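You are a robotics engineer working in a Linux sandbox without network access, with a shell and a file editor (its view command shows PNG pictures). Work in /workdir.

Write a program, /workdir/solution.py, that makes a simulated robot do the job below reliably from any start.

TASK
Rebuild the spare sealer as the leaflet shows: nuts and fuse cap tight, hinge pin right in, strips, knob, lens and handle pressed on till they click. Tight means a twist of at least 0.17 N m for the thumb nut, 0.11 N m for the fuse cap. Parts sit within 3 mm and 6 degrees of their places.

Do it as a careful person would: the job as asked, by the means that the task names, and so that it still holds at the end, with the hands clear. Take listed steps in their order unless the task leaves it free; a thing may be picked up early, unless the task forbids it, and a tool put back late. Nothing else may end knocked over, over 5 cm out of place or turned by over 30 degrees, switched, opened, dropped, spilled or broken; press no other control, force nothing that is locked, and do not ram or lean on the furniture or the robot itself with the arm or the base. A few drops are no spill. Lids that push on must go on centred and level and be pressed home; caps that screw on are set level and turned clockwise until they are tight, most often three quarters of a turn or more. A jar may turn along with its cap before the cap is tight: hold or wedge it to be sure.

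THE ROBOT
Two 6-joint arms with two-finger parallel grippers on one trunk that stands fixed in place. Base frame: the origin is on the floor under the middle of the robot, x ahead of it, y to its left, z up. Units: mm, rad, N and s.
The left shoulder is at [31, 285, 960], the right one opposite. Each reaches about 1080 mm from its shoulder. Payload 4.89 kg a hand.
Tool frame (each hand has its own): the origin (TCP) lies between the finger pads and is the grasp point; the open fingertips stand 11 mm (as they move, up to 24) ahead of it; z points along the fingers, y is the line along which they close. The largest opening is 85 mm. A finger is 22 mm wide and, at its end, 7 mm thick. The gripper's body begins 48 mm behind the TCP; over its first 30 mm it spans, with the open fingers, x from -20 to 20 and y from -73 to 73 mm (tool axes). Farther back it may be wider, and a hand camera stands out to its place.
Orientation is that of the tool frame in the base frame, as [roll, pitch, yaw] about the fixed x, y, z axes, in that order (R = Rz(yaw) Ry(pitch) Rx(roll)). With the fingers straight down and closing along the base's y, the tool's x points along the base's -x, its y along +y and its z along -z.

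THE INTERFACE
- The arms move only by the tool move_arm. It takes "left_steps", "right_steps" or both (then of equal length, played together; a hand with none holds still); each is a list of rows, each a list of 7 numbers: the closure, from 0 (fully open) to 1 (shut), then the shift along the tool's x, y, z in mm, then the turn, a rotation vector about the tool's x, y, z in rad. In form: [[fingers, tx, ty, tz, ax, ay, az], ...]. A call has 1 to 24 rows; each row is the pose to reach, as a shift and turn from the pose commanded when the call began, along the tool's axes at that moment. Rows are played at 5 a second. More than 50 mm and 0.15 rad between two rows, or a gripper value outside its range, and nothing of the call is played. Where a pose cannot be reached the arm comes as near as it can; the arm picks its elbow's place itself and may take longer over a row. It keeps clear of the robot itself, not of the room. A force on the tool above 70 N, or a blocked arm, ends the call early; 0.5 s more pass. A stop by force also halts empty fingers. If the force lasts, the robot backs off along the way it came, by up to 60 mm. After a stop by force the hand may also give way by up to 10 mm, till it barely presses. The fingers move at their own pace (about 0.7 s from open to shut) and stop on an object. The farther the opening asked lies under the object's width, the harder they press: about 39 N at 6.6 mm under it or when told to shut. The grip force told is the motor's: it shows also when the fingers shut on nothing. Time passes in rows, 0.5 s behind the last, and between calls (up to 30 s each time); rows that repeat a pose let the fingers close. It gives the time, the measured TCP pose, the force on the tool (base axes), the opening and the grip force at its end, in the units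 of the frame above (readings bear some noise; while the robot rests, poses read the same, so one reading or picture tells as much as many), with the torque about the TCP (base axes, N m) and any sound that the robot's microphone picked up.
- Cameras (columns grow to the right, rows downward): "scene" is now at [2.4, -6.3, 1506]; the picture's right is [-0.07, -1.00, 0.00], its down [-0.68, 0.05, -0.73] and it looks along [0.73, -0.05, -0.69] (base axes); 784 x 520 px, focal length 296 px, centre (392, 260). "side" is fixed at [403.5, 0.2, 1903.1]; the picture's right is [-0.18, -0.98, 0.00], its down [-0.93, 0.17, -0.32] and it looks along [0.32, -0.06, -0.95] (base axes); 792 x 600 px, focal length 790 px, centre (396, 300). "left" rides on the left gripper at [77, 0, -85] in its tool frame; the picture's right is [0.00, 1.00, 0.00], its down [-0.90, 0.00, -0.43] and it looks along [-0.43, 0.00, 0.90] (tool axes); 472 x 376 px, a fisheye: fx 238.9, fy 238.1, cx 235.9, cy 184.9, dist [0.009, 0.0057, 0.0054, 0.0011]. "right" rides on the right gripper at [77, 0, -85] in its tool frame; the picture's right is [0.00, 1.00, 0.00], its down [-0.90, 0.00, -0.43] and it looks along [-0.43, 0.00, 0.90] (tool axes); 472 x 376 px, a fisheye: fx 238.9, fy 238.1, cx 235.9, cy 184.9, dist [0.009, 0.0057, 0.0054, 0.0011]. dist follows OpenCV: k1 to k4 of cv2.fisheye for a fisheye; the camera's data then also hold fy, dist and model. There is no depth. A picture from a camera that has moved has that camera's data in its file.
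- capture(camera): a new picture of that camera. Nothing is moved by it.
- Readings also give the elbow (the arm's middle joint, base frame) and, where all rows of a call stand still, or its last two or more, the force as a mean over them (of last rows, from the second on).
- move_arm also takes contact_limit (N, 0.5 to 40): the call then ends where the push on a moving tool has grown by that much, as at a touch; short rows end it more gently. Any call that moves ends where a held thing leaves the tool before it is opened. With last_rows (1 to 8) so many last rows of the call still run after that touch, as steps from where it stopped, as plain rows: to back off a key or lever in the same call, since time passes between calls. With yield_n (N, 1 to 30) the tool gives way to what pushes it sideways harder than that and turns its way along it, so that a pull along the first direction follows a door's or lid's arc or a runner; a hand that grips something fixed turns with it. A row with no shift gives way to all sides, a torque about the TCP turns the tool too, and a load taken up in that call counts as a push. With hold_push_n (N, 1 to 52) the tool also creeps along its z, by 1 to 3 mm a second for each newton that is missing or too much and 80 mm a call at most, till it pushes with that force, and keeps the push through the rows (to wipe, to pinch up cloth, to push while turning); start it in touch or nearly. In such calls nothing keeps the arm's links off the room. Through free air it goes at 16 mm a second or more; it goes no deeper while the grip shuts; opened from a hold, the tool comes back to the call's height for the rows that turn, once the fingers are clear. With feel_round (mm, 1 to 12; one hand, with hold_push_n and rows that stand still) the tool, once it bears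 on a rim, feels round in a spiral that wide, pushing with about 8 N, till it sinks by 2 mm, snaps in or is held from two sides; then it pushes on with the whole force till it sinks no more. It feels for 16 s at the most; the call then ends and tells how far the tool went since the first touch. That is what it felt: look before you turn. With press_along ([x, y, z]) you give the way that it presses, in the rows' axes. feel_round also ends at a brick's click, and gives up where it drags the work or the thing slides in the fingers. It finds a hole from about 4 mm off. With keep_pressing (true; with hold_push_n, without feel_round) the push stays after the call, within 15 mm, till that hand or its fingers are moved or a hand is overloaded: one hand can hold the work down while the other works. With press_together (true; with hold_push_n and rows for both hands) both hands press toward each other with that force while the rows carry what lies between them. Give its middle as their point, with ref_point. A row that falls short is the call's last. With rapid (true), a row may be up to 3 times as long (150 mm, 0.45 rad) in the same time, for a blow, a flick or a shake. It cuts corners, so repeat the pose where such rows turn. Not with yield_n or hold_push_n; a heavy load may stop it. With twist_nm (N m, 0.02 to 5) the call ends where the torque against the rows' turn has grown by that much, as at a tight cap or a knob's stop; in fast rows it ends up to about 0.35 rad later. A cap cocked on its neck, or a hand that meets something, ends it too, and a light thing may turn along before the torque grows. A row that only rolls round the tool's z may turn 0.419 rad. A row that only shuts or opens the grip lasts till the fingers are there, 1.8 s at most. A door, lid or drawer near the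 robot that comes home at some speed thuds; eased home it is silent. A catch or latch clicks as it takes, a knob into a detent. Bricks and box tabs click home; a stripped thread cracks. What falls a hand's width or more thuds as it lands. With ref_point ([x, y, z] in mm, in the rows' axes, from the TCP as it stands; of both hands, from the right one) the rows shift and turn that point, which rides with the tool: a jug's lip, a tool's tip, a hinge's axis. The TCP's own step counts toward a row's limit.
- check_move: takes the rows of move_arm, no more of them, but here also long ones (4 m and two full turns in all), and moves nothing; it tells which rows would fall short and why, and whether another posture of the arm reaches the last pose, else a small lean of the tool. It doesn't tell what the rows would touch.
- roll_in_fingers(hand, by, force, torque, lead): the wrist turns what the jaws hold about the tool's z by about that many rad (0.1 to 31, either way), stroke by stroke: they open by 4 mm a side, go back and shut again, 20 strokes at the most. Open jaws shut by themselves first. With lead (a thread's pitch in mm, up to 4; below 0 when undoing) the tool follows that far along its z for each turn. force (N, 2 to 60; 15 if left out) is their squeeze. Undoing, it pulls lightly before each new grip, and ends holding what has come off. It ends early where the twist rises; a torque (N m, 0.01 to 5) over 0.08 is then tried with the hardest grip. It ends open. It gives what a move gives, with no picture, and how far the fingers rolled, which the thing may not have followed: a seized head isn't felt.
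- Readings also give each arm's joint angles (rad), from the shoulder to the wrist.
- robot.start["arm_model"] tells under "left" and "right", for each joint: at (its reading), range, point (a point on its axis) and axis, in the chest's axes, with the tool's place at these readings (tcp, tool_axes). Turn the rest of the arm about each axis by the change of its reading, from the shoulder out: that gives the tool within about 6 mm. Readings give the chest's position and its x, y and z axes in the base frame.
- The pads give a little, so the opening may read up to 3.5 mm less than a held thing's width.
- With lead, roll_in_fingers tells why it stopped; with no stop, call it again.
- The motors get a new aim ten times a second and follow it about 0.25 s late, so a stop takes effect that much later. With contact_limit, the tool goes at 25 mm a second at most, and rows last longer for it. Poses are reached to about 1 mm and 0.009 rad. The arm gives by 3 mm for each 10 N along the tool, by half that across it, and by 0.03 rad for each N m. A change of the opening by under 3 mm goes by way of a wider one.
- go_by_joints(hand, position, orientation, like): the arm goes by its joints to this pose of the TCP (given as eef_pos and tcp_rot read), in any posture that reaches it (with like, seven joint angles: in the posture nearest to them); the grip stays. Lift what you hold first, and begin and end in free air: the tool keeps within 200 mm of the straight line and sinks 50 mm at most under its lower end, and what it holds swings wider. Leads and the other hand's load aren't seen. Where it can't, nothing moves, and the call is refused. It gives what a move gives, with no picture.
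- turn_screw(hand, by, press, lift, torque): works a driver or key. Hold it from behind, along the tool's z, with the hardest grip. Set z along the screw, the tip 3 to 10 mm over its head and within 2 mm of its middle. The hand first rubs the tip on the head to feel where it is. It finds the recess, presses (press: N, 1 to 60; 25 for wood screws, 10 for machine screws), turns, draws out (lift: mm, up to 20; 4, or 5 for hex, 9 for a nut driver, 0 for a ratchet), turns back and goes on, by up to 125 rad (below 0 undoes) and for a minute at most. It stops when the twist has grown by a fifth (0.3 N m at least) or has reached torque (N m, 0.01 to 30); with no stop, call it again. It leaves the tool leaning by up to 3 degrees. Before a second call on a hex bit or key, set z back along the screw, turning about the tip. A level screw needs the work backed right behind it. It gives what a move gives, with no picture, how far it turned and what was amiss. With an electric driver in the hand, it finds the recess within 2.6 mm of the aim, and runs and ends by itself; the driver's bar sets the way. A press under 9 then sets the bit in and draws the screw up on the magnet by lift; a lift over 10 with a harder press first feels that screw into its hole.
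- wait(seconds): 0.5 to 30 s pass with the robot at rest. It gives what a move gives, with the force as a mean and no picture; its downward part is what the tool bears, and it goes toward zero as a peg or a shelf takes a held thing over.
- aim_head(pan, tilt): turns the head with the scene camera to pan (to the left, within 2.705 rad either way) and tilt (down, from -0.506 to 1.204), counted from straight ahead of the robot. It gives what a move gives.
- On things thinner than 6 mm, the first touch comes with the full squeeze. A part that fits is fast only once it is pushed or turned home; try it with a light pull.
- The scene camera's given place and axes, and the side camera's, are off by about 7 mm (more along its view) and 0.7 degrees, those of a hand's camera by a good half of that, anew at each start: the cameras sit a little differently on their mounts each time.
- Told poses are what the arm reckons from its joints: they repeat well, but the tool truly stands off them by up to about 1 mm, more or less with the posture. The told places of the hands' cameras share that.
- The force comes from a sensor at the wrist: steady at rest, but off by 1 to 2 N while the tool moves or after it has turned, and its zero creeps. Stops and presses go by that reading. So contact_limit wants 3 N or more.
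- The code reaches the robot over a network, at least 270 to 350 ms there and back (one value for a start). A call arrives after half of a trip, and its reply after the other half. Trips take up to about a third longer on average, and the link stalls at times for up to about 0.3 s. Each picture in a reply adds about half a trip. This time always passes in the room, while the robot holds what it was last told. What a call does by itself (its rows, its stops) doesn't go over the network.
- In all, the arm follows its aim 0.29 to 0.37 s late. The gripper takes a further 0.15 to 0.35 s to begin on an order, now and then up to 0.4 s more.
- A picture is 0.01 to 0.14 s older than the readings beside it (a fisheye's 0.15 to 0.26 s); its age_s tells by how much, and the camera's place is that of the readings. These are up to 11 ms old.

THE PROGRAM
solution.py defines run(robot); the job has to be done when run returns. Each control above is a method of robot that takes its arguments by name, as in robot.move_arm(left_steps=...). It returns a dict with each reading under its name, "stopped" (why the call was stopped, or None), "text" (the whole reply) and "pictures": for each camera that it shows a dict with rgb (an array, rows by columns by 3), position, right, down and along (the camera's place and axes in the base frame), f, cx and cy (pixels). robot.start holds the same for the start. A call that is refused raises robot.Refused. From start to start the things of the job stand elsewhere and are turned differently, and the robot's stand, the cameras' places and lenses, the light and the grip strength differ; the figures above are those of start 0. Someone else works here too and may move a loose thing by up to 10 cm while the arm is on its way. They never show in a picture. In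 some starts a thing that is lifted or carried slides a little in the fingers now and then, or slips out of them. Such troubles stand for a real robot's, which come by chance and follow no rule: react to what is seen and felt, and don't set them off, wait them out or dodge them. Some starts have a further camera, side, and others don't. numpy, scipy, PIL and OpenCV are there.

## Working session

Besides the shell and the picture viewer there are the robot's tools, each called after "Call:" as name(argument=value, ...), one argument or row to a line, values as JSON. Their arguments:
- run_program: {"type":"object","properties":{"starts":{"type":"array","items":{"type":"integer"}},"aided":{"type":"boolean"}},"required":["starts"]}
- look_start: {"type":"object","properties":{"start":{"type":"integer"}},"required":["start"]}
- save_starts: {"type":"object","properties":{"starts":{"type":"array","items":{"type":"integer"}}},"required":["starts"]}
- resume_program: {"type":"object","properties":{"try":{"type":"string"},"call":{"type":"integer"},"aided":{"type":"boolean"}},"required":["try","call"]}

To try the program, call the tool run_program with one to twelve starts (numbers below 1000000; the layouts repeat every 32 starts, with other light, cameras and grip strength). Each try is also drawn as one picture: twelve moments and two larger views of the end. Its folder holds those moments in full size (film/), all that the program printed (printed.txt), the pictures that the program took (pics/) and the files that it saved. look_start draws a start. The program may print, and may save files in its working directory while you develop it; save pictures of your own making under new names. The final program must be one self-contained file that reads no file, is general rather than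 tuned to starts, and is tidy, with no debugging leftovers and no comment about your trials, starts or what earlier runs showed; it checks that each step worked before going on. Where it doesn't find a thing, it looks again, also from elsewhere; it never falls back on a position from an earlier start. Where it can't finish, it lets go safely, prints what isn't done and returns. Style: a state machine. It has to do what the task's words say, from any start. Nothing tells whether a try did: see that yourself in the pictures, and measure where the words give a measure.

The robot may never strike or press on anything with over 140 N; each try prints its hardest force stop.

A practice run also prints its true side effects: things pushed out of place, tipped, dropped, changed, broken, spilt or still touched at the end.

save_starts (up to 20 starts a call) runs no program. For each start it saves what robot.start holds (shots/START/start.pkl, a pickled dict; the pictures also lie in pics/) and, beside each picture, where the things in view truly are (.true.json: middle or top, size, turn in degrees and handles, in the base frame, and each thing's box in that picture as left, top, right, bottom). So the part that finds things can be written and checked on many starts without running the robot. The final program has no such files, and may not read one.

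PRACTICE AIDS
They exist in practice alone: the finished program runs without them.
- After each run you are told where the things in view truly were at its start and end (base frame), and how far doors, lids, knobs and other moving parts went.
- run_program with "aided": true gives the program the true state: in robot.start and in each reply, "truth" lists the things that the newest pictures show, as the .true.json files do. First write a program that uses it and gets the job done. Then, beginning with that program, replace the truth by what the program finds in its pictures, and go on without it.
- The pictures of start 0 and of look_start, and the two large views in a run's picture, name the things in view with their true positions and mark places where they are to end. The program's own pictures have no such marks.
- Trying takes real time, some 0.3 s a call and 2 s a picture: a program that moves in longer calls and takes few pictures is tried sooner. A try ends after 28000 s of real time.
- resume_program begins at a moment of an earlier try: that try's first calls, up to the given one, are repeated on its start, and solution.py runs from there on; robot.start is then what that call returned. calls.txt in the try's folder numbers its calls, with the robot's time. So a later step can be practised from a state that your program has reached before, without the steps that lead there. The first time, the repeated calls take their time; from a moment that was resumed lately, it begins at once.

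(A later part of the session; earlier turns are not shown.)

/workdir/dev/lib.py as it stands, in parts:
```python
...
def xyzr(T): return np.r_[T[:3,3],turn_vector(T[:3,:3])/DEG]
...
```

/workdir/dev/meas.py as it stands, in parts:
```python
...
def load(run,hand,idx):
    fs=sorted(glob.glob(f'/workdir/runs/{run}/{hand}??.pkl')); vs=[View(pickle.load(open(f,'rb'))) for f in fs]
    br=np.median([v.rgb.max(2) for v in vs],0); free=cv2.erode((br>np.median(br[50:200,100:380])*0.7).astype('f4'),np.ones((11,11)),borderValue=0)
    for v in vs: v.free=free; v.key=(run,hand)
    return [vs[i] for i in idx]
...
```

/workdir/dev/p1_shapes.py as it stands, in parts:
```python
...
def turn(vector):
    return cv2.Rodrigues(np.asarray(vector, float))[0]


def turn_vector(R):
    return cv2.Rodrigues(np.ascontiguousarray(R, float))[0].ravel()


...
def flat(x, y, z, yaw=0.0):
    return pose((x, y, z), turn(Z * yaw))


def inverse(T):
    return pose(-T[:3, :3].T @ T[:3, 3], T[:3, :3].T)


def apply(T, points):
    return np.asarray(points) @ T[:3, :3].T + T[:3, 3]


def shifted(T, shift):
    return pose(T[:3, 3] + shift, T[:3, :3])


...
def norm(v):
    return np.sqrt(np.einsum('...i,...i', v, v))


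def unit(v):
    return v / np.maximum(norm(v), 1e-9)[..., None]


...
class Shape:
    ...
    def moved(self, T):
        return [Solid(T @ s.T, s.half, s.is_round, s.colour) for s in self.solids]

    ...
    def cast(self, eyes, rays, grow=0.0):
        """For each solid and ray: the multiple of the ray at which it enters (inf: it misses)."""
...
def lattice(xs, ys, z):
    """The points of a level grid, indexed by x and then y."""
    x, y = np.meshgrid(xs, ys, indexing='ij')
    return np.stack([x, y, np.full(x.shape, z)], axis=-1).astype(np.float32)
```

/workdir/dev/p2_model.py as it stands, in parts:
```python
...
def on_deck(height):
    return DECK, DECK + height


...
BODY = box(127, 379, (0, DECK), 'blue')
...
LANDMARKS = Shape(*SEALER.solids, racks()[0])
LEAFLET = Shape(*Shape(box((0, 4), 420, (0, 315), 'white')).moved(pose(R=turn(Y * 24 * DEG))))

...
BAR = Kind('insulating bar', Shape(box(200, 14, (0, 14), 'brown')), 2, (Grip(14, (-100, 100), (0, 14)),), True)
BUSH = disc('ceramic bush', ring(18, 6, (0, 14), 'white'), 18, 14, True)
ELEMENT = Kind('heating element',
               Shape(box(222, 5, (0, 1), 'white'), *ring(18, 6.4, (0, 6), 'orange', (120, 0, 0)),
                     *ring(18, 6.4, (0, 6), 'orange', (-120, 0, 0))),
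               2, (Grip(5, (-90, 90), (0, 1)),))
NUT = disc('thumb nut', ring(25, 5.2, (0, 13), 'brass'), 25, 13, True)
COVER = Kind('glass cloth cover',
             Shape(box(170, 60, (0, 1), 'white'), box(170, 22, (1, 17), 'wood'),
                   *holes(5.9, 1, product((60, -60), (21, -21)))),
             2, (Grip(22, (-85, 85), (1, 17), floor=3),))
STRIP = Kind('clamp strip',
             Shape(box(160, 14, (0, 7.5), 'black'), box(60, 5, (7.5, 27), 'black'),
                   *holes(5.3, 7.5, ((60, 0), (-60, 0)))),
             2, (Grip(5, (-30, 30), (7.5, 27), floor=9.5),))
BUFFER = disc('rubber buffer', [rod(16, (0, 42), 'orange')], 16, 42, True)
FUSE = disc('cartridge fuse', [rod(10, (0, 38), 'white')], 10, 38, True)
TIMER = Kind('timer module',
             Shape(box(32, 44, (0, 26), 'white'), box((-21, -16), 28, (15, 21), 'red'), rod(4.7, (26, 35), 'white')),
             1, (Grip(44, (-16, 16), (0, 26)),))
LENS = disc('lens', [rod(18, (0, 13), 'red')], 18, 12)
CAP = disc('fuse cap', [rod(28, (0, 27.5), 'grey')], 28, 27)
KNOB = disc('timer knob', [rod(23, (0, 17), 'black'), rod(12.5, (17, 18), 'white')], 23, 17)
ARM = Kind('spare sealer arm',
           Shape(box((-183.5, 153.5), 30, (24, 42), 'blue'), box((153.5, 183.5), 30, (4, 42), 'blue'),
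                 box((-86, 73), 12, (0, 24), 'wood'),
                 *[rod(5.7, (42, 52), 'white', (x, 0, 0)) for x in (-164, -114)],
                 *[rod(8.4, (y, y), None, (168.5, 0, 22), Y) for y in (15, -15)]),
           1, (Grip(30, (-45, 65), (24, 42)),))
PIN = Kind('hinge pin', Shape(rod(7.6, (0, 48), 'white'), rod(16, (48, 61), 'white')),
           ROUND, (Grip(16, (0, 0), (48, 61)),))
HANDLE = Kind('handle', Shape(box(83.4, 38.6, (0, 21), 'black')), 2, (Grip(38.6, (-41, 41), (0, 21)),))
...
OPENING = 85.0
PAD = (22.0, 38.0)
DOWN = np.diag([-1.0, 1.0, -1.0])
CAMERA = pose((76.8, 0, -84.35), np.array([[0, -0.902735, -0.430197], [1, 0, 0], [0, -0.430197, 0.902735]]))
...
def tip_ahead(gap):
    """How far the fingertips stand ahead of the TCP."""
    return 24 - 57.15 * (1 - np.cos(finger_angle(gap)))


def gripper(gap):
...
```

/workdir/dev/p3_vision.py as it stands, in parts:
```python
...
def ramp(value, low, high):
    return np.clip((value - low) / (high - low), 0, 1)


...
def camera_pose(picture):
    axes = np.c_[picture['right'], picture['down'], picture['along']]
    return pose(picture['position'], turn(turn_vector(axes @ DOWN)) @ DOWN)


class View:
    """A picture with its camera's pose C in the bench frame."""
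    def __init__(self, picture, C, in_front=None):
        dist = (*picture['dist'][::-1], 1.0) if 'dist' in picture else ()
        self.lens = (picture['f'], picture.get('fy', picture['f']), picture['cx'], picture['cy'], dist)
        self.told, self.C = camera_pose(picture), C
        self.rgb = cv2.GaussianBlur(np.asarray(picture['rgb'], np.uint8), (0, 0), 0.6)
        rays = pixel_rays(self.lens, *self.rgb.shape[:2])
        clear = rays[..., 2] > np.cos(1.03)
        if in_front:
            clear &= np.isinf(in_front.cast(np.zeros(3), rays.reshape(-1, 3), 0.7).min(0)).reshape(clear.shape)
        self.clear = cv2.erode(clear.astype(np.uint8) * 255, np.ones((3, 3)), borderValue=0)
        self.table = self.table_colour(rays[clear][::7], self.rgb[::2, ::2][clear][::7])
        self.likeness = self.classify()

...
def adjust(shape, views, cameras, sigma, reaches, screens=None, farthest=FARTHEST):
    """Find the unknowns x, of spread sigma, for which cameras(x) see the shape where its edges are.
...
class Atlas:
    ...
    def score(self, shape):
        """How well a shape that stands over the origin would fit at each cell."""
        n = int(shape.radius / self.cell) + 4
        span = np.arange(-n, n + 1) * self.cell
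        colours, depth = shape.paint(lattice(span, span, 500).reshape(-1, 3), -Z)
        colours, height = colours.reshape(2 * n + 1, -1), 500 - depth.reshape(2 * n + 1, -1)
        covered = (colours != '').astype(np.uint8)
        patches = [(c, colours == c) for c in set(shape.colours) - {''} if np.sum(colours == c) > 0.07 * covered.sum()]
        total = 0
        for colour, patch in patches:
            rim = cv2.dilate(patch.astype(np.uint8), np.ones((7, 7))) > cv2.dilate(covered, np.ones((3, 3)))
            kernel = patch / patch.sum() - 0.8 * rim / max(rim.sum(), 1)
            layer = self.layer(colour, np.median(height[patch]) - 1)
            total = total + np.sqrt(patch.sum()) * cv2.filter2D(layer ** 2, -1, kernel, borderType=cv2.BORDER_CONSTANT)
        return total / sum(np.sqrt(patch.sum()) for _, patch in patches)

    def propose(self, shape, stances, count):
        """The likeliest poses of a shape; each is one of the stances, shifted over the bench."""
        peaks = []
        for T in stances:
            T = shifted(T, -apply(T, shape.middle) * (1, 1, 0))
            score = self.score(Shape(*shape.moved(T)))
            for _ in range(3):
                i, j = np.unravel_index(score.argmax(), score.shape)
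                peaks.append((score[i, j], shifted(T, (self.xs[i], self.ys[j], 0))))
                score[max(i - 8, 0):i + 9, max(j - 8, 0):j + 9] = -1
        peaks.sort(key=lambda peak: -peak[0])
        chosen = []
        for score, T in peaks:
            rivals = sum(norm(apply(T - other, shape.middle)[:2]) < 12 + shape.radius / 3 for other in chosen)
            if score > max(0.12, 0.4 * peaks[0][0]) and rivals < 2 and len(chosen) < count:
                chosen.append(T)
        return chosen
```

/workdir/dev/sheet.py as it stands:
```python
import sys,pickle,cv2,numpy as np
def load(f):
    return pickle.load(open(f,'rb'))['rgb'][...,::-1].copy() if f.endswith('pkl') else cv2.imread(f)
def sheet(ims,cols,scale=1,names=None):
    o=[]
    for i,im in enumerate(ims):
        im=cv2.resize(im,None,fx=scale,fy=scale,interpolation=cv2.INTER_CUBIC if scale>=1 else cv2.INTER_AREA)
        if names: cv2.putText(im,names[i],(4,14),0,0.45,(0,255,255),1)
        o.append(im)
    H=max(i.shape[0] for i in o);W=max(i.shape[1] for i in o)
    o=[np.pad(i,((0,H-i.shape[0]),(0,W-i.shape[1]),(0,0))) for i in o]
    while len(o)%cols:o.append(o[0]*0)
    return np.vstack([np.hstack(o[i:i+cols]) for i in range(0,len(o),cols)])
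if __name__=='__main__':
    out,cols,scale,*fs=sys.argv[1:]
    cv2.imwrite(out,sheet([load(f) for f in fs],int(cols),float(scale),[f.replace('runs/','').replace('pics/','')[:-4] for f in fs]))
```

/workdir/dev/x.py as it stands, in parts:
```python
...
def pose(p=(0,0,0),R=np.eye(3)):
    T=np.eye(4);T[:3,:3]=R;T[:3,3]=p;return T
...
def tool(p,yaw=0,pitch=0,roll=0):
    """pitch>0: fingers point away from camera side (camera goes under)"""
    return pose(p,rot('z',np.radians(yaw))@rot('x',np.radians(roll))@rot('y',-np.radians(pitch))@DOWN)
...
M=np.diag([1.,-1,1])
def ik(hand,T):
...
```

View /workdir/v/a.png

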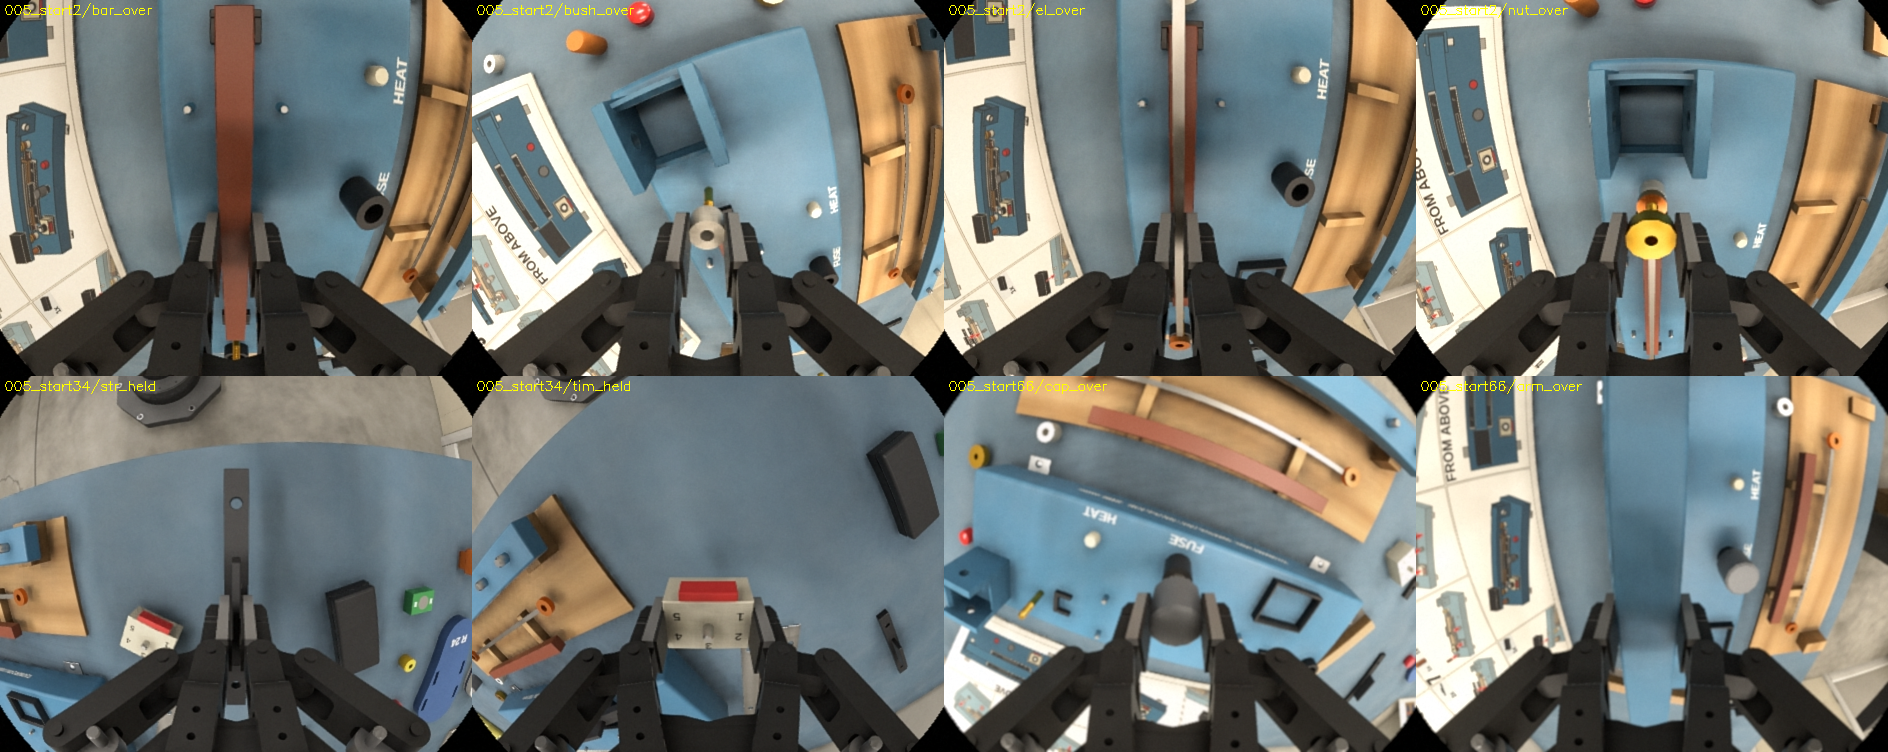

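```bash
cd /workdir && python3 - <<'E'
s=open('dev/p3_vision.py').read()
s=s.replace("        self.clear = cv2.erode(clear.astype(np.uint8) * 255, np.ones((3, 3)), borderValue=0)\n",
"        self.clear = cv2.erode(cv2.resize(clear * np.uint8(255), self.rgb.shape[1::-1]), np.ones((5, 5)), borderValue=0)\n")
open('dev/p3_vision.py','w').write(s)
E
rm v/a.png; python3 /tmp/t1.py
```

```text
0 [ 863.42 -113.05   -0.1 ] [-213.42    0.67] 0.39 leaf [134.27  36.19  11.2 ] 0.51 t 0.2 0.4 0.5
1 [ 863.46 -156.66    0.54] [-213.5    -3.34] 0.37 leaf [165.73 -30.6   -0.44] 0.57 t 0.1 0.3 0.5
2 [ 860.54 -109.43   -0.39] [-210.52   -4.01] 0.35 leaf [146.12 -42.35   1.01] 0.46 t 0.1 0.3 0.5
3 [857.57 -60.77  -0.17] [-207.57   -1.86] 0.34 leaf [143.06 131.43  -1.76] 0.53 t 0.1 0.3 0.5
4 [860.34 -57.84  -0.15] [-210.33   -4.72] 0.44 leaf [ 152.67 -104.44   -4.23] 0.51 t 0.1 0.3 0.6
5 [ 865.73 -211.44    0.06] [-215.72    0.69] 0.41 leaf [152.67 -24.22  -3.14] 0.49 t 0.1 0.4 0.5
6 [860.72  -9.4   -0.01] [-210.72   -2.62] 0.43 leaf [154.93  16.78   4.45] 0.49 t 0.1 0.4 0.7
7 [862.09 187.4    0.23] [-212.09    1.44] 0.31 leaf [68.55  9.33  8.67] 0.40 t 0.1 0.4 0.6
8 [ 864.57 -158.54    0.34] [-214.58   -1.18] 0.28 leaf [162.59   4.19  -2.46] 0.53 t 0.1 0.4 0.6
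9 [ 788.51 -959.88   33.56] [187.54 636.28] 0.08 leaf [89.25 34.35 17.6 ] 0.12 t 0.1 0.4 0.5
10 [ 861.52 -209.62    1.52] [-211.5     3.21] 0.32 leaf [160.63 -38.83  -2.01] 0.59 t 0.1 0.4 0.6
11 [725.81 498.65  45.25] [-216.     -0.35] 0.29 leaf [147.22 -69.71   4.65] 0.49 t 0.1 0.3 0.6
12 [860.35  -9.79   0.16] [-210.35   -1.61] 0.41 leaf [143.89 -69.62   1.69] 0.51 t 0.1 0.4 0.6
13 [722.5  501.71  45.79] [-215.16   -2.12] 0.25 leaf [143.75 -95.02   0.07] 0.26 t 0.1 0.4 0.6
14 [867.88 -52.8    1.91] [-218.07   -1.93] 0.31 leaf [157.03  18.24   1.55] 0.56 t 0.1 0.4 0.6
15 [ 862.77 -105.89    0.29] [-212.8    -5.05] 0.37 leaf [128.11 -25.99   0.76] 0.47 t 0.1 0.4 0.5
16 [ 864.56 -108.63    0.45] [-214.58   -1.68] 0.33 leaf [89.94  8.28 12.36] 0.39 t 0.1 0.3 0.4
17 [862.91  -6.41   0.3 ] [-212.93   -4.48] 0.31 leaf [127.84  -6.49   5.64] 0.46 t 0.1 0.3 0.5
18 [ 854.57 -106.84    0.4 ] [-204.61   -3.72] 0.27 leaf [108.     5.82   5.11] 0.48 t 0.1 0.3 0.5
19 [866.1  -54.18   0.6 ] [-216.17   -5.57] 0.26 leaf [147.84 -17.63  -2.71] 0.55 t 0.1 0.3 0.5
20 [853.06 -58.01   1.24] [-203.09    0.4 ] 0.31 leaf [152.81  32.27  -1.06] 0.52 t 0.1 0.3 0.4
21 [867.08  -8.94   0.3 ] [-217.08   -0.91] 0.40 leaf [161.18  36.15  -3.75] 0.53 t 0.1 0.3 0.5
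22 [862.88 189.     0.31] [-212.89    0.14] 0.30 leaf [127.89  19.3    8.29] 0.48 t 0.1 0.3 0.5
23 [864.31 -13.8    0.  ] [-214.31    1.8 ] 0.32 leaf [165.77 -49.92  -0.94] 0.52 t 0.1 0.4 0.5
24 [859.67  -9.97   0.17] [ -41.94 -422.91] 0.53 leaf [147.32 -12.69  -2.43] 0.53 t 0.1 0.3 0.5
25 [ 860.49 -159.02   -0.22] [-210.48   -3.78] 0.30 leaf [137.13  45.8   -6.27] 0.43 t 0.1 0.4 0.5
26 [862.53  -6.61   0.07] [-84.61 -62.29] 0.41 leaf [171.13 -20.43  -1.13] 0.46 t 0.1 0.3 0.5
27 [867.26 -10.69  -0.02] [-217.26   -1.39] 0.30 leaf [150.24  35.11  -5.24] 0.48 t 0.1 0.3 0.5
28 [ 857.84 -159.11    0.2 ] [-207.84   -1.17] 0.32 leaf [166.49 -18.64  -0.73] 0.53 t 0.1 0.3 0.5
29 [852.47 -93.89   0.99] [-202.74  -13.6 ] 0.26 leaf [ 98.47 -89.81   0.28] 0.46 t 0.1 0.3 0.5
30 [856.55 -15.56   0.32] [-206.53    4.72] 0.25 leaf [147.56  -0.53  -6.97] 0.50 t 0.1 0.3 0.5
31 [857.22  -9.01  -0.53] [-207.18   -4.9 ] 0.32 leaf [137.4   57.2    6.13] 0.48 t 0.1 0.4 0.5
```

View /workdir/v/a.png

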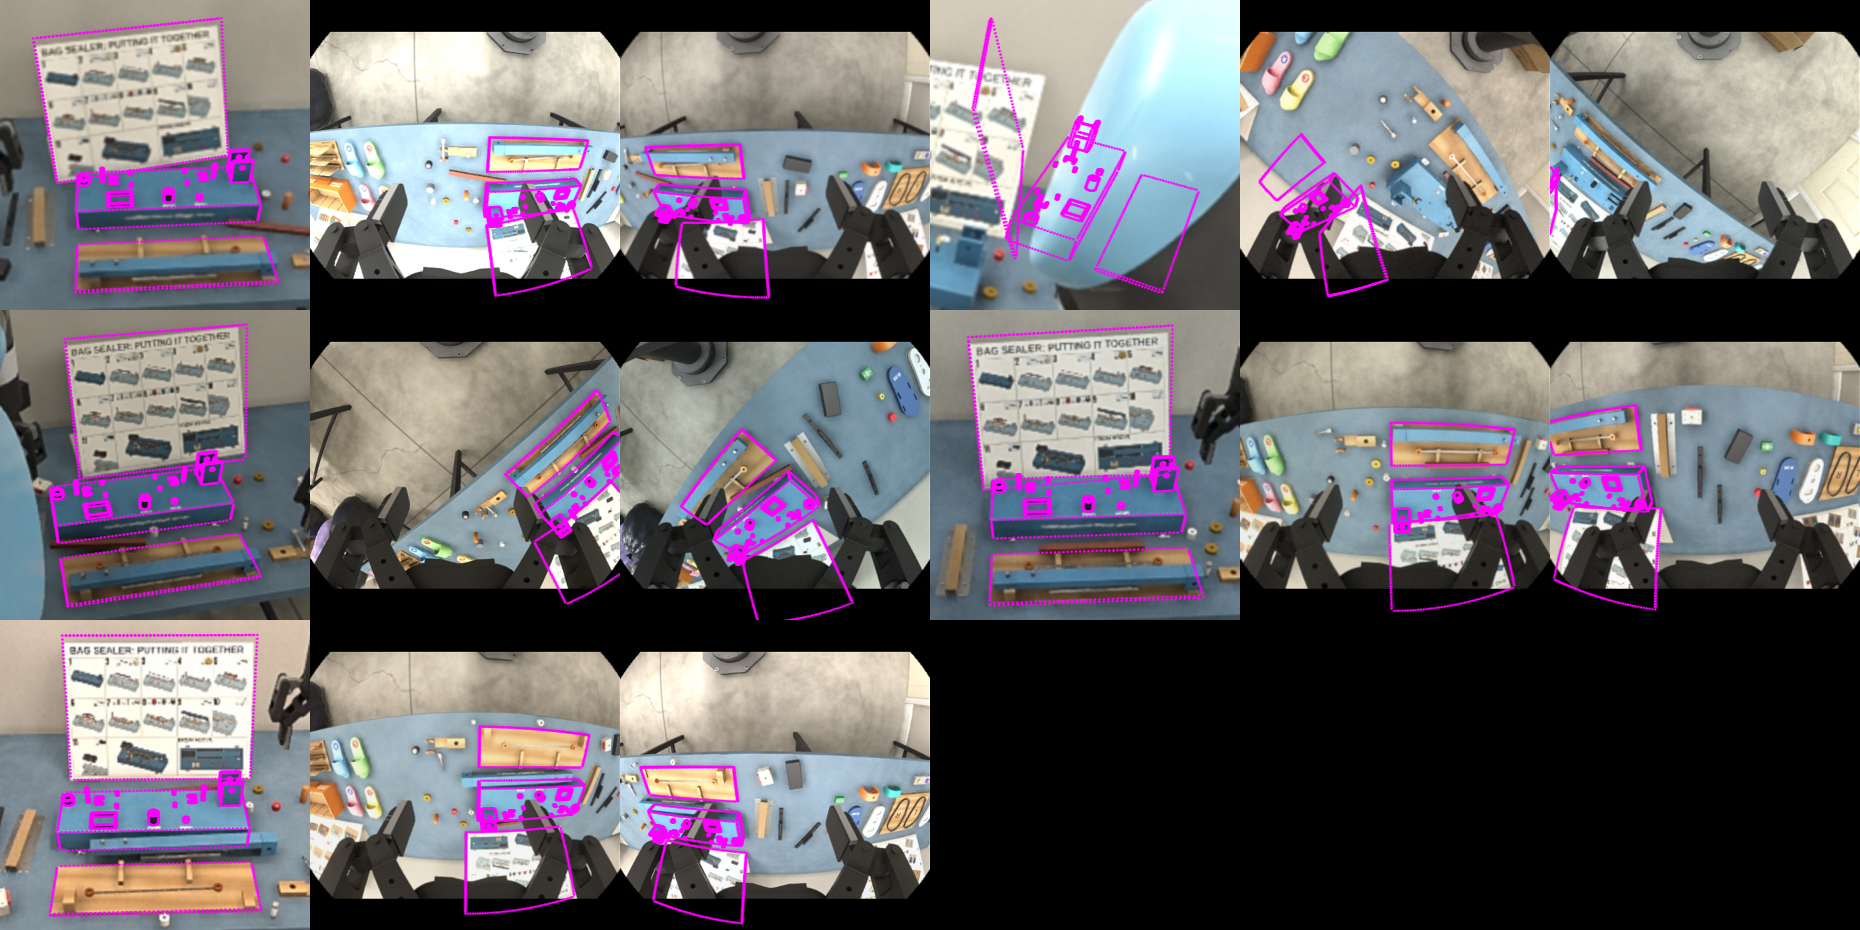

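```bash
cd /workdir && python3 - <<'E'
s=open('dev/p3_vision.py').read()
s=s.replace("""            total = total + np.sqrt(patch.sum()) * cv2.filter2D(layer ** 2, -1, kernel, borderType=cv2.BORDER_CONSTANT)
        return total / sum(np.sqrt(patch.sum()) for _, patch in patches)
""","""            fit = cv2.filter2D(layer ** 2, -1, kernel, borderType=cv2.BORDER_CONSTANT)
            total = total + np.sqrt(patch.sum()) * np.log(np.maximum(fit, 0) + 0.02)
        return np.exp(total / sum(np.sqrt(patch.sum()) for _, patch in patches))
""").replace("max(0.12, 0.4 * peaks[0][0])","max(0.06, 0.3 * peaks[0][0])")
open('dev/p3_vision.py','w').write(s)
s=open('dev/p2_model.py').read()
s=s.replace("420, (0, 315)","420, (0, 302)")
open('dev/p2_model.py','w').write(s)
E
cat > dev/p4_plan.py <<'E'
# --------------------------------------------------------------------------
# Obstacles, as heights over the bench
# --------------------------------------------------------------------------
MAP_X, MAP_Y = np.arange(-420, 460), np.arange(-760, 760)
MARGINS = (1, 3, 5, 9)                     # sideways clearances ...
CRAMPED = np.array([0.0, 0.5, 1.6, 5.0, np.inf])   # ... and the cost of lacking none, one, ... or all of them


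def relief(solids):
    """The heights of the solids, in tenths of a mm, on a 1 mm grid."""
    heights = np.zeros((len(MAP_X), len(MAP_Y)), np.int16)
    for shape in (Shape(s) for s in solids if s.colour):
        reach = np.abs(shape.R[0]) @ shape.half[0]
        i, j = (slice(*np.searchsorted(axis, [c - r, c + r + 1]))
                for axis, c, r in zip((MAP_X, MAP_Y), shape.centre[0], reach))
        grid = lattice(MAP_X[i], MAP_Y[j], 600)
        top = np.maximum(600 - shape.cast(grid.reshape(-1, 3), -Z)[0], 0).reshape(grid.shape[:2])
        heights[i, j] = np.maximum(heights[i, j], top * 10)
    return heights


def cells(points):
    i = np.clip(points[..., 0] + np.float32(0.5 - MAP_X[0]), 0, len(MAP_X) - 1).astype(np.int32)
    j = np.clip(points[..., 1] + np.float32(0.5 - MAP_Y[0]), 0, len(MAP_Y) - 1).astype(np.int32)
    return i * len(MAP_Y) + j


def widened(image, radius):
    shape = cv2.MORPH_ELLIPSE if radius < 10 else cv2.MORPH_RECT
    return cv2.dilate(image, cv2.getStructuringElement(shape, (2 * radius + 1,) * 2))


def carried(tools, points):
    """The same points at each of several poses."""
    tools = tools.astype(np.float32)
    return points.astype(np.float32) @ tools[:, :3, :3].transpose(0, 2, 1) + tools[:, None, :3, 3]


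def skin(shape, spacing):
    """Points all over the surface of a shape."""
    found = []
    for s in shape.solids:
        axes = [np.linspace(-1, 1, int(np.ceil(2 * h / spacing)) + 1) for h in s.half]
        p = np.stack(np.meshgrid(*axes), axis=-1).reshape(-1, 3)
        p = p[np.abs(p).max(1) > 0.999]
        if s.is_round:
            p[:, :2] = unit(p[:, :2]) * np.abs(p[:, :2]).max(1, keepdims=True)
        found.append(apply(s.T, p * s.half))
    points = np.vstack(found)
    return points[shape.distance(points) > -0.4]


@lru_cache(maxsize=64)
def hull(width, play):
    """Points on a gripper that opens from a width by some play; the foremost come first."""
    solids = gripper(width + play).solids
    pads = skin(Shape(*solids[0:2], *solids[6:8]), 7.5) + Z * (tip_ahead(width) - tip_ahead(width + play))
    pads = pads[(pads[:, 2] > tip_ahead(width) - 9) | (np.abs(pads[:, 0]) > 10)]
    inner = pads[np.abs(pads[:, 1]) < (width + play) / 2 + 0.1] * (1, width / max(width + play, 1), 1)
    points = np.vstack([pads, inner, skin(Shape(*solids[2:6], *solids[8:12]), 15), skin(Shape(*solids[12:]), 36)])
    return points[np.argsort(-points[:, 2], kind='stable')].astype(np.float32)


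class Terrain:
    def __init__(self, heights):
        layers = [heights]
        for radius in np.diff((0, *MARGINS)):
            layers.append(widened(layers[-1], radius))
        self.near = cv2.merge(layers[1:]).reshape(-1, len(MARGINS))
        self.wide = widened(layers[-1], 10).ravel()
        self.far = widened(layers[-1], 55).ravel()

    def cramp(self, tools, points):
        """The cost of having so little room at each pose; infinite where the points touch something."""
        lacking = np.zeros(len(tools), int)
        for some in np.split(points, (16, 80, 240, 400)):
            todo = np.flatnonzero(lacking < len(MARGINS))
            for batch in np.array_split(todo, len(todo) // 2000 + 1):
                p = carried(tools[batch], some)
                low = self.near.take(cells(p), axis=0) > (p[..., 2:] * 10 - 12).astype(np.int16)
                lacking[batch] = np.maximum(lacking[batch], low.any(1).sum(1))
        return CRAMPED[lacking]

    def rise(self, tools, points):
        """By how much each pose must be lifted for the points to pass well over everything."""
        p = carried(tools, points)
        return (self.wide[cells(p)] / 10 + 14 - p[..., 2]).max(1)


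# --------------------------------------------------------------------------
# What an arm can reach
# --------------------------------------------------------------------------
ARM_BASE = np.array([60.0, -420.0, 960.0])     # of the right arm; the left one is its mirror image
UPPER_ARM, FOREARM, SIDESTEP, WRIST, TOOL = 425.0, 392.0, 134.0, 100.0, 242.0
ROLL_LIMIT = 2.88
MOST_TILT = 61 * DEG


class Arm:
    def __init__(self, name, bench):
        self.name, self.side = name, 1 if name == 'left' else -1
        self.bench = bench                 # the bench frame in the base frame, as this arm reckons it
        self.mirror = np.array([1, -self.side, 1])

    @property
    def base(self):
        return apply(inverse(self.bench), ARM_BASE * self.mirror)

    def posture(self, tools):
        """For poses of the tool: the last joint's angle, the reach to spare and points in wrist and forearm."""
        tools = self.bench @ tools
        x, z, p = (tools[:, :3, k] * self.mirror for k in (0, 2, 3))
        wrist = p - TOOL * z - ARM_BASE
        pan = np.arctan2(wrist[:, 1], wrist[:, 0]) - np.arcsin(np.minimum(SIDESTEP / norm(wrist[:, :2]), 1))
        across = np.c_[-np.sin(pan), np.cos(pan), 0 * pan]
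        out = unit(np.cross(z, across))
        roll = np.arctan2(np.sum(np.cross(x, out) * z, 1), -np.sum(x * out, 1))
        knuckle = wrist - WRIST * out
        end = knuckle - SIDESTEP * across
        spare = np.minimum(UPPER_ARM + FOREARM - norm(end), norm(end) - 230)
        links = np.stack([wrist, knuckle, end, 0.8 * end], axis=1)
        return roll, spare, apply(inverse(self.bench), (links + ARM_BASE) * self.mirror)

    def strain(self, tools, terrain, retreat=np.zeros(3)):
        """The cost of taking each pose and retreating from it; infinite where the arm cannot."""
        roll, spare, links = self.posture(tools)
        spare = np.minimum(spare, self.posture(pose(retreat) @ tools)[1])
        tilt = np.arccos(np.clip(-tools[:, 2, 2], -1, 1))
        able = (spare > 2) & (np.abs(roll) < ROLL_LIMIT) & (tilt < MOST_TILT)
        able &= (links[..., 2] - 72 > terrain.far[cells(links)] / 10).all(1)
        cost = np.square(tilt / (35 * DEG)) + 1.5 * ramp(spare, 25, 0) ** 2 + 0.06 * roll ** 2
        return np.where(able, cost, np.inf)

    def route(self, start, goal, terrain, points):
        """Poses from above the start to above the goal that keep the points clear and the wrist in range."""
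        rolls = self.posture(np.array([start, goal]))[0]
        a, b = start[:3, 2], goal[:3, 2]
        tilt = unit(np.cross(a, b)) * np.arctan2(norm(np.cross(a, b)), a @ b)
        way = goal[:3, 3] - start[:3, 3]
        length = norm(way) + 150 * (norm(tilt) + abs(rolls[1] - rolls[0]))
        shares = np.linspace(0, 1, int(length / 12) + 2)
        path = np.array([pose(start[:3, 3] + s * way, turn(tilt * s) @ start[:3, :3]) for s in shares])
        spins = self.side * (self.posture(path)[0] - np.interp(shares, (0, 1), rolls))
        path = np.array([T @ flat(0, 0, 0, spin) for T, spin in zip(path, spins)])
        for _ in range(4):
            least = path[:, 2, 3] + terrain.rise(path, points)
            z = np.maximum(path[:, 2, 3], (least - 0.6 * length * np.abs(shares - shares[:, None])).max(1))
            path[:, 2, 3] = np.minimum(np.maximum.accumulate(z), np.maximum.accumulate(z[::-1])[::-1])
            inward = (self.base - path[:, :3, 3])[:, :2]
            lack = np.maximum(4 - self.posture(path)[1], 0) * np.sign(norm(inward) - 600)
            path[:, :2, 3] += 1.1 * lack[:, None] * unit(inward)
        return path

    def viewpoint(self, target, eye, terrain):
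        """The tool pose that shows the target from as near the wanted eye as may be, and its cost."""
        target, eye = np.asarray(target, float), np.asarray(eye, float)
        inward = unit((self.base - eye) * (1, 1, 0))
        mounts = np.array([flat(0, 0, 0, a * DEG) @ pose(R=turn(-X * lean)) @ inverse(CAMERA)
                           for a in range(0, 360, 10) for lean in (0.05, 0.2)])
        tools, costs = [], []
        for back, up in product((0, 20, 45, 80, 120, 180, 260), (0, 40, 90)):
            place = eye + back * inward + up * Z
            along = unit(target - place)
            right = unit(np.cross(X, along))
            tools.append(pose(place, np.c_[right, np.cross(along, right), along]) @ mounts)
            costs.append(np.full(len(mounts), (back + up) / 25))
        tools = np.vstack(tools)
        costs = np.concatenate(costs) + self.strain(tools, terrain)
        able = np.isfinite(costs)
        costs[able] += np.where(terrain.rise(tools[able], hull(OPENING, 0)) > 0, np.inf, 0)
        return tools[costs.argmin()], costs.min()

    def resting(self):
        """A pose drawn back to the arm's own side, high over everything."""
        place = self.base + (260, self.side * 330, 170)
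        return pose(place, turn(Z * self.side * 65 * DEG) @ DOWN)


# --------------------------------------------------------------------------
# Choosing how to hold a part
# --------------------------------------------------------------------------
@lru_cache(maxsize=None)
def likenesses(kind):
    """The turns after which a part looks the same."""
    return np.array([flat(0, 0, 0, 2 * np.pi * k / kind.turns) for k in range(kind.turns)])


@lru_cache(maxsize=None)
def holds(kind):
    """The ways to hold a part: tool pose in its frame, width, cost and a number shared by like directions."""
    found = []
    pitches = np.arange(-180, 180, 7.5) * DEG
    sides = (0,) if kind.turns > 1 else (0, np.pi)
    for family, (grip, side, pitch) in enumerate(product(kind.grips, sides, pitches)):
        length, height = np.ptp(grip.along), np.ptp(grip.up)
        if length > 50 and abs(pitch) > MOST_TILT:
            continue
        face = lattice(np.arange(grip.along[0], grip.along[1] + 1), np.arange(*grip.up, 0.5) + 0.25, 0)
        face = face.reshape(-1, 3)[:, [0, 2, 1]]
        enough = 2 * min(height, 13) * min(length + 1, PAD[0])
        R = turn(Y * pitch) @ turn(Z * side) @ DOWN
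        middle = face.mean(0) * (1, 0, 0) + Z * np.clip(np.mean(grip.up) + 30 * np.cos(pitch), *grip.up)
        if length > 50:
            places = [(middle * (0, 0, 1) + X * x, abs(x) * kind.shape.radius / 3000) for x in range(-90, 91, 10)
                      if grip.along[0] <= x <= grip.along[1]]
        else:
            places = [(middle + R[:, 0] * a, abs(a) / 5) for a in np.array([0, 4, -4, 7, -7]) * (1 + length / 30)]
        for (place, cost), depth in product(places, (2.5, 4, 5.5, 7, 8.5, 10, 11.5, 13.5, 16, 19, 22)):
            tip = place + depth * R[:, 2]
            q = (face - tip) @ R
            touch = np.sum((np.abs(q[:, 0]) < PAD[0] / 2 - 0.5) & (q[:, 2] < 0) & (q[:, 2] > -PAD[1])) / enough
            if touch > 0.48 and tip[2] - PAD[0] / 2 * abs(np.sin(pitch)) > grip.floor:
                G = flat(0, 0, 0, grip.yaw) @ pose(tip - tip_ahead(grip.width) * R[:, 2], R)
                found.append((G, grip.width, cost + 5 * (1 - min(touch, 1)) ** 2 + 0.3 / touch, family))
    G, width, cost, family = (np.array(column) for column in zip(*found))
    behind = hull(OPENING / 2, 0)
    behind = behind[(behind[:, 2] < -45) & (behind[:, 2] > -135) & (np.abs(behind[:, 1]) < 25)]
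    free = np.array([kind.shape.distance(apply(T, behind)).min() > 6 for T in G])
    return G[free], width[free], cost[free], family[free]


class Site:
    """A pose of a part, with each arm's best tool pose and its cost for each way of holding it there."""

    def __init__(self, kind, T, arms, terrain, play, retreat, only=None):
        G, width, own_cost, _ = holds(kind)
        self.T, self.play, self.retreat = T, play, retreat
        self.poses = T @ likenesses(kind)
        up = self.poses[:, 2, :3] @ G[:, :3, :3]
        apt = (-up[..., 2] > np.cos(MOST_TILT)) & (np.abs(up[..., 1]) < 0.2)
        if only is not None:
            apt &= only[:, None]
        hold, like = np.nonzero(apt)
        tools = self.poses[like] @ G[hold]
        strains = [arm.strain(tools, terrain, retreat) for arm in arms]
        able = np.isfinite(strains).any(0)
        cost = own_cost[hold] / 2 + 10 * np.abs(tools[:, 2, 1])
        for w in set(width):
            some = able & (width[hold] == w)
            cost[some] += terrain.cramp(tools[some], hull(w, play))
        eyes = (tools @ CAMERA)[:, :3, 3] + retreat
        cost += 1.5 * (TALL.cast(eyes, apply(T, kind.shape.middle) - eyes).min(0) < 0.9)
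        self.cost, self.like = {}, {}
        for arm, strain in zip(arms, strains):
            table = np.full(apt.shape, np.inf)
            table[hold, like] = cost + strain
            self.cost[arm], self.like[arm] = table.min(1), table.argmin(1)

    def part_pose(self, arm, hold):
        return self.poses[self.like[arm][hold]]
E
cat >> dev/p2_model.py <<'E'
E
sed -i 's/^LANDMARKS = .*/&\nTALL = Shape(BODY, box((8, 52), (-181, -140), on_deck(55), '"'blue'"'))/' dev/p2_model.py
cat > dev/p5_hand.py <<'E'
# --------------------------------------------------------------------------
# Moving a hand
# --------------------------------------------------------------------------
class Mishap(Exception):
    """Something did not go as it should; the step is taken up again from a fresh look."""


def between(start, goal, step, angle=0.14):
    """Poses along the straight way to a goal, no farther apart than a step and an angle."""
    way, swing = goal[:3, 3] - start[:3, 3], turn_vector(goal[:3, :3] @ start[:3, :3].T)
    n = int(max(norm(way) / step, norm(swing) / angle)) + 1
    return [pose(start[:3, 3] + way * k / n, turn(swing * k / n) @ start[:3, :3]) for k in range(1, n + 1)]


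def apart(A, B):
    """The distance and the angle between two poses."""
    return norm(A[:3, 3] - B[:3, 3]), norm(turn_vector(A[:3, :3] @ B[:3, :3].T))


def thinned(path, step, angle):
    """As few poses along a path as keep within a step and an angle of each other."""
    dense = [T for A, B in zip(path, path[1:]) for T in between(A, B, step / 6, angle / 6)]
    kept = [path[0]]
    for T, following in zip(dense, dense[1:]):
        distance, swing = apart(kept[-1], following)
        if distance > step or swing > angle:
            kept.append(T)
    return kept[1:] + [path[-1]]


class Hand(Arm):
    def __init__(self, robot, name, bench):
        super().__init__(name, bench)
        self.robot = robot
        self.mount = np.eye(4)             # from the camera's told pose to its true one
        self.reply = robot.start
        self.aim = self.reckoned()         # the commanded pose, in the base frame
        self.opening = min(self.gap, OPENING)

    def reading(self, name):
        return np.asarray(self.reply[f'{self.name}_{name}'], float)

    def reckoned(self):
        roll, pitch, yaw = self.reading('tcp_rot')
        return pose(self.reading('eef_pos'), turn(Z * yaw) @ turn(Y * pitch) @ turn(X * roll))

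    @property
    def T(self):
        return inverse(self.bench) @ self.aim

    @property
    def place(self):
        """The measured place of the TCP."""
        return apply(inverse(self.bench), self.reading('eef_pos'))

    @property
    def gap(self):
        return float(self.reading('finger_gap'))

    @property
    def force(self):
        return self.reading('force') @ self.bench[:3, :3]

    def follow(self, poses, opening=None, **options):
        """Play poses as rows. Gives the reason if the call was stopped."""
        self.opening = self.opening if opening is None else float(np.clip(opening, 0, OPENING))
        for first in range(0, len(poses), 24):
            some = poses[first:first + 24]
            moves = inverse(self.T) @ np.array(some)
            rows = [[1 - self.opening / OPENING, *map(float, (*M[:3, 3], *turn_vector(M[:3, :3])))] for M in moves]
            self.reply = self.robot.move_arm(**{f'{self.name}_steps': rows}, **options)
            self.aim = self.bench @ some[-1]
            distance, angle = apart(self.aim, self.reckoned())
            if self.reply['stopped'] or 'hold_push_n' in options or distance > 12 or angle > 0.06:
                turned = angle > 0.015 or 'feel_round' in options
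                self.aim = self.reckoned() if turned else pose(self.reading('eef_pos'), self.aim[:3, :3])
                if self.reply['stopped'] or 'hold_push_n' not in options:
                    return self.reply['stopped'] or 'the arm fell short'
        return None

    def move(self, goal, step=20.0, opening=None, **options):
        return self.follow(between(self.T, goal, step), opening, **options)

    def shift(self, way, step=20.0, opening=None, **options):
        return self.move(shifted(self.T, way), step, opening, **options)

    def jaws(self, opening):
        self.follow([self.T], opening)

    def push(self, way, force, rows, **options):
        along = [float(a) for a in way @ self.T[:3, :3]]
        return self.follow([self.T] * rows, hold_push_n=force, press_along=along, **options)

    def travel(self, goal, terrain, opening=None, load=None):
        """Go to a pose over the top of everything; load holds points of a carried part, in the tool frame."""
        widths = {round(self.gap), round(self.gap if opening is None else opening)}
        points = np.vstack([hull(min(w, OPENING), 0) for w in widths] + ([] if load is None else [load]))
        path = self.route(self.T, goal, terrain, points)
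        angle = 0.3 if load is None else 0.14
        poses = between(self.T, path[0], 25) + thinned(path, 46, angle) + between(path[-1], goal, 15)
        stopped = self.follow(poses + [goal], opening, rapid=load is None)
        if stopped:
            raise Mishap(f'the {self.name} hand was held up: {stopped}')

    def look(self):
        picture = self.robot.capture(camera=self.name)['pictures'][self.name]
        told = camera_pose(picture)
        self.aim = told @ inverse(CAMERA)
        fingers = Shape(*gripper(min(self.gap, OPENING)).moved(inverse(CAMERA @ self.mount))[:14])
        return View(picture, inverse(self.bench) @ told @ self.mount, fingers)

    def calibrate(self, views, sigma, reaches):
        """Fit this arm's bench frame (x, y, z, yaw) and its camera's mount to views of the sealer."""
        def placed(x):
            return self.bench @ flat(*x[:4]), pose(x[4:7] + self.mount[:3, 3], turn(x[7:]) @ self.mount[:3, :3])

        def cameras(x):
            bench, mount = placed(x)
            return [inverse(bench) @ view.told @ mount for view in views]

        x, support, _ = adjust(LANDMARKS, views, cameras, (*sigma, 3, 3, 6, 0.007, 0.007, 0.007), reaches, None, 330)
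        for view, C in zip(views, cameras(x)):
            view.C = C
        self.bench, self.mount = placed(x)
        return support
E
cat > /tmp/t2.py <<'E'
import sys; sys.path.insert(0,'/workdir/dev')
from lib import *
import x as XX
from scipy.spatial.transform import Rotation as Ro
# camera constant and ik check
E=[]
for f in glob.glob('runs/004_start*/[rl]??.pkl'):
    p=pickle.load(open(f,'rb')); E.append(xyzr(inverse(p['T'])@camera_pose(p)@inverse(CAMERA)))
print(np.mean(E,0),np.std(E,0)); print(p['right'].tolist())
for h in('left','right'):
    a=Arm(h,np.eye(4))
    for yaw,pi in((30,10),(-120,-30)):
        T=XX.tool([800,a.side*200,850],yaw,pi); print(XX.ik(h,T),a.posture(T[None])[:2])
print(len(hull(18,10)))
for k in (BAR,BUSH,ELEMENT,NUT,COVER,STRIP,BUFFER,FUSE,TIMER,LENS,CAP,KNOB,ARM,PIN,HANDLE):
    t=time.time(); print(k.name,len(holds(k)[0]),round(time.time()-t,2),end='; ')
ims=[]
_,P0=pickle.load(open('dev/m2.pkl','rb'))
for f in ['004_start2/r02','005_start2/bush_over','005_start2/el_over','005_start2/nut_left']:
    p=pickle.load(open(f'runs/{f}.pkl','rb')); x=P0[('004_start2','r')]; M=pose(x[:3],turn(x[3:]/100))
    v=View(p,inverse(flat(863.2,-110,740))@camera_pose(p)@M,Shape(*gripper(min(p['gap'],85)).moved(inverse(CAMERA@M))[:14]))
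    im=v.rgb[...,::-1].copy(); im[cv2.Canny(v.clear,50,100)>0]=(0,255,0); ims.append(im)
    pal=dict(table=(120,90,60),blue=(255,120,0),wood=(100,180,230),brown=(40,50,140),brass=(0,255,255),orange=(0,130,255),red=(0,0,255),black=(0,0,0),white=(255,255,255))
    L=np.array([v.likeness[k] for k in pal]).astype('f4'); ims.append((np.einsum('kij,kc->ijc',L,np.array(list(pal.values())))/(L.sum(0)[...,None]+1)).astype('u1'))
cv2.imwrite('v/a.png',sheet(ims[::2]+ims[1::2],4))
E
python3 /tmp/t1.py | awk '$1==9||$1==7||$1==13||$1==16||$1==29'; python3 /tmp/t2.py
```

```text
7 [862.12 187.41   0.23] [-212.12    1.45] 0.31 leaf [105.82   6.92   8.27] 0.40 t 0.1 0.3 0.5
9 [ 742.43 -477.5   -45.  ] [-212.78    1.46] 0.24 leaf [167.01  -4.57   2.19] 0.27 t 0.1 0.3 0.5
13 [722.54 501.68  45.78] [-215.16   -2.1 ] 0.25 leaf [ 155.06 -100.4     3.56] 0.44 t 0.1 0.4 0.6
16 [ 864.58 -108.69    0.44] [-214.6    -1.67] 0.33 leaf [123.32  14.71   6.58] 0.55 t 0.1 0.3 0.5
29 [ 860.68 -110.42   -0.42] [-210.67   -2.14] 0.23 leaf [106.38 -87.95  -2.03] 0.64 t 0.1 0.4 0.6
[-0.04 -0.08  0.09 -0.02  0.03  0.03] [0.65 0.69 0.31 0.09 0.09 0.09]
[0.0018, 1.0, 0.0012]
(array([0.15, 0.76, 1.33, 2.23, 1.68, 0.67]), np.float64(174.18429053445152)) (array([0.67]), array([174.18]))
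(array([ 0.27,  0.81,  1.31,  2.27,  2.08, -1.86]), np.float64(169.21642157311908)) (array([-1.86]), array([169.22]))
(array([ 0.09,  0.73,  1.38,  2.27,  1.5 , -0.43]), np.float64(186.7962796891095)) (array([-0.43]), array([186.8]))
(array([-0.03,  0.71,  1.55,  2.53,  1.12,  2.13]), np.float64(232.79205225082762)) (array([2.13]), array([232.79]))
573
insulating bar 2127 0.26; ceramic bush 1824 0.14; heating element 716 0.12; thumb nut 1765 0.13; glass cloth cover 778 0.24; clamp strip 494 0.09; rubber buffer 2234 0.17; cartridge fuse 2174 0.16; timer module 3292 0.36; lens 1727 0.12; fuse cap 2046 0.14; timer knob 1908 0.15; spare sealer arm 2122 0.45; hinge pin 1966 0.14; handle 1128 0.1; 
```

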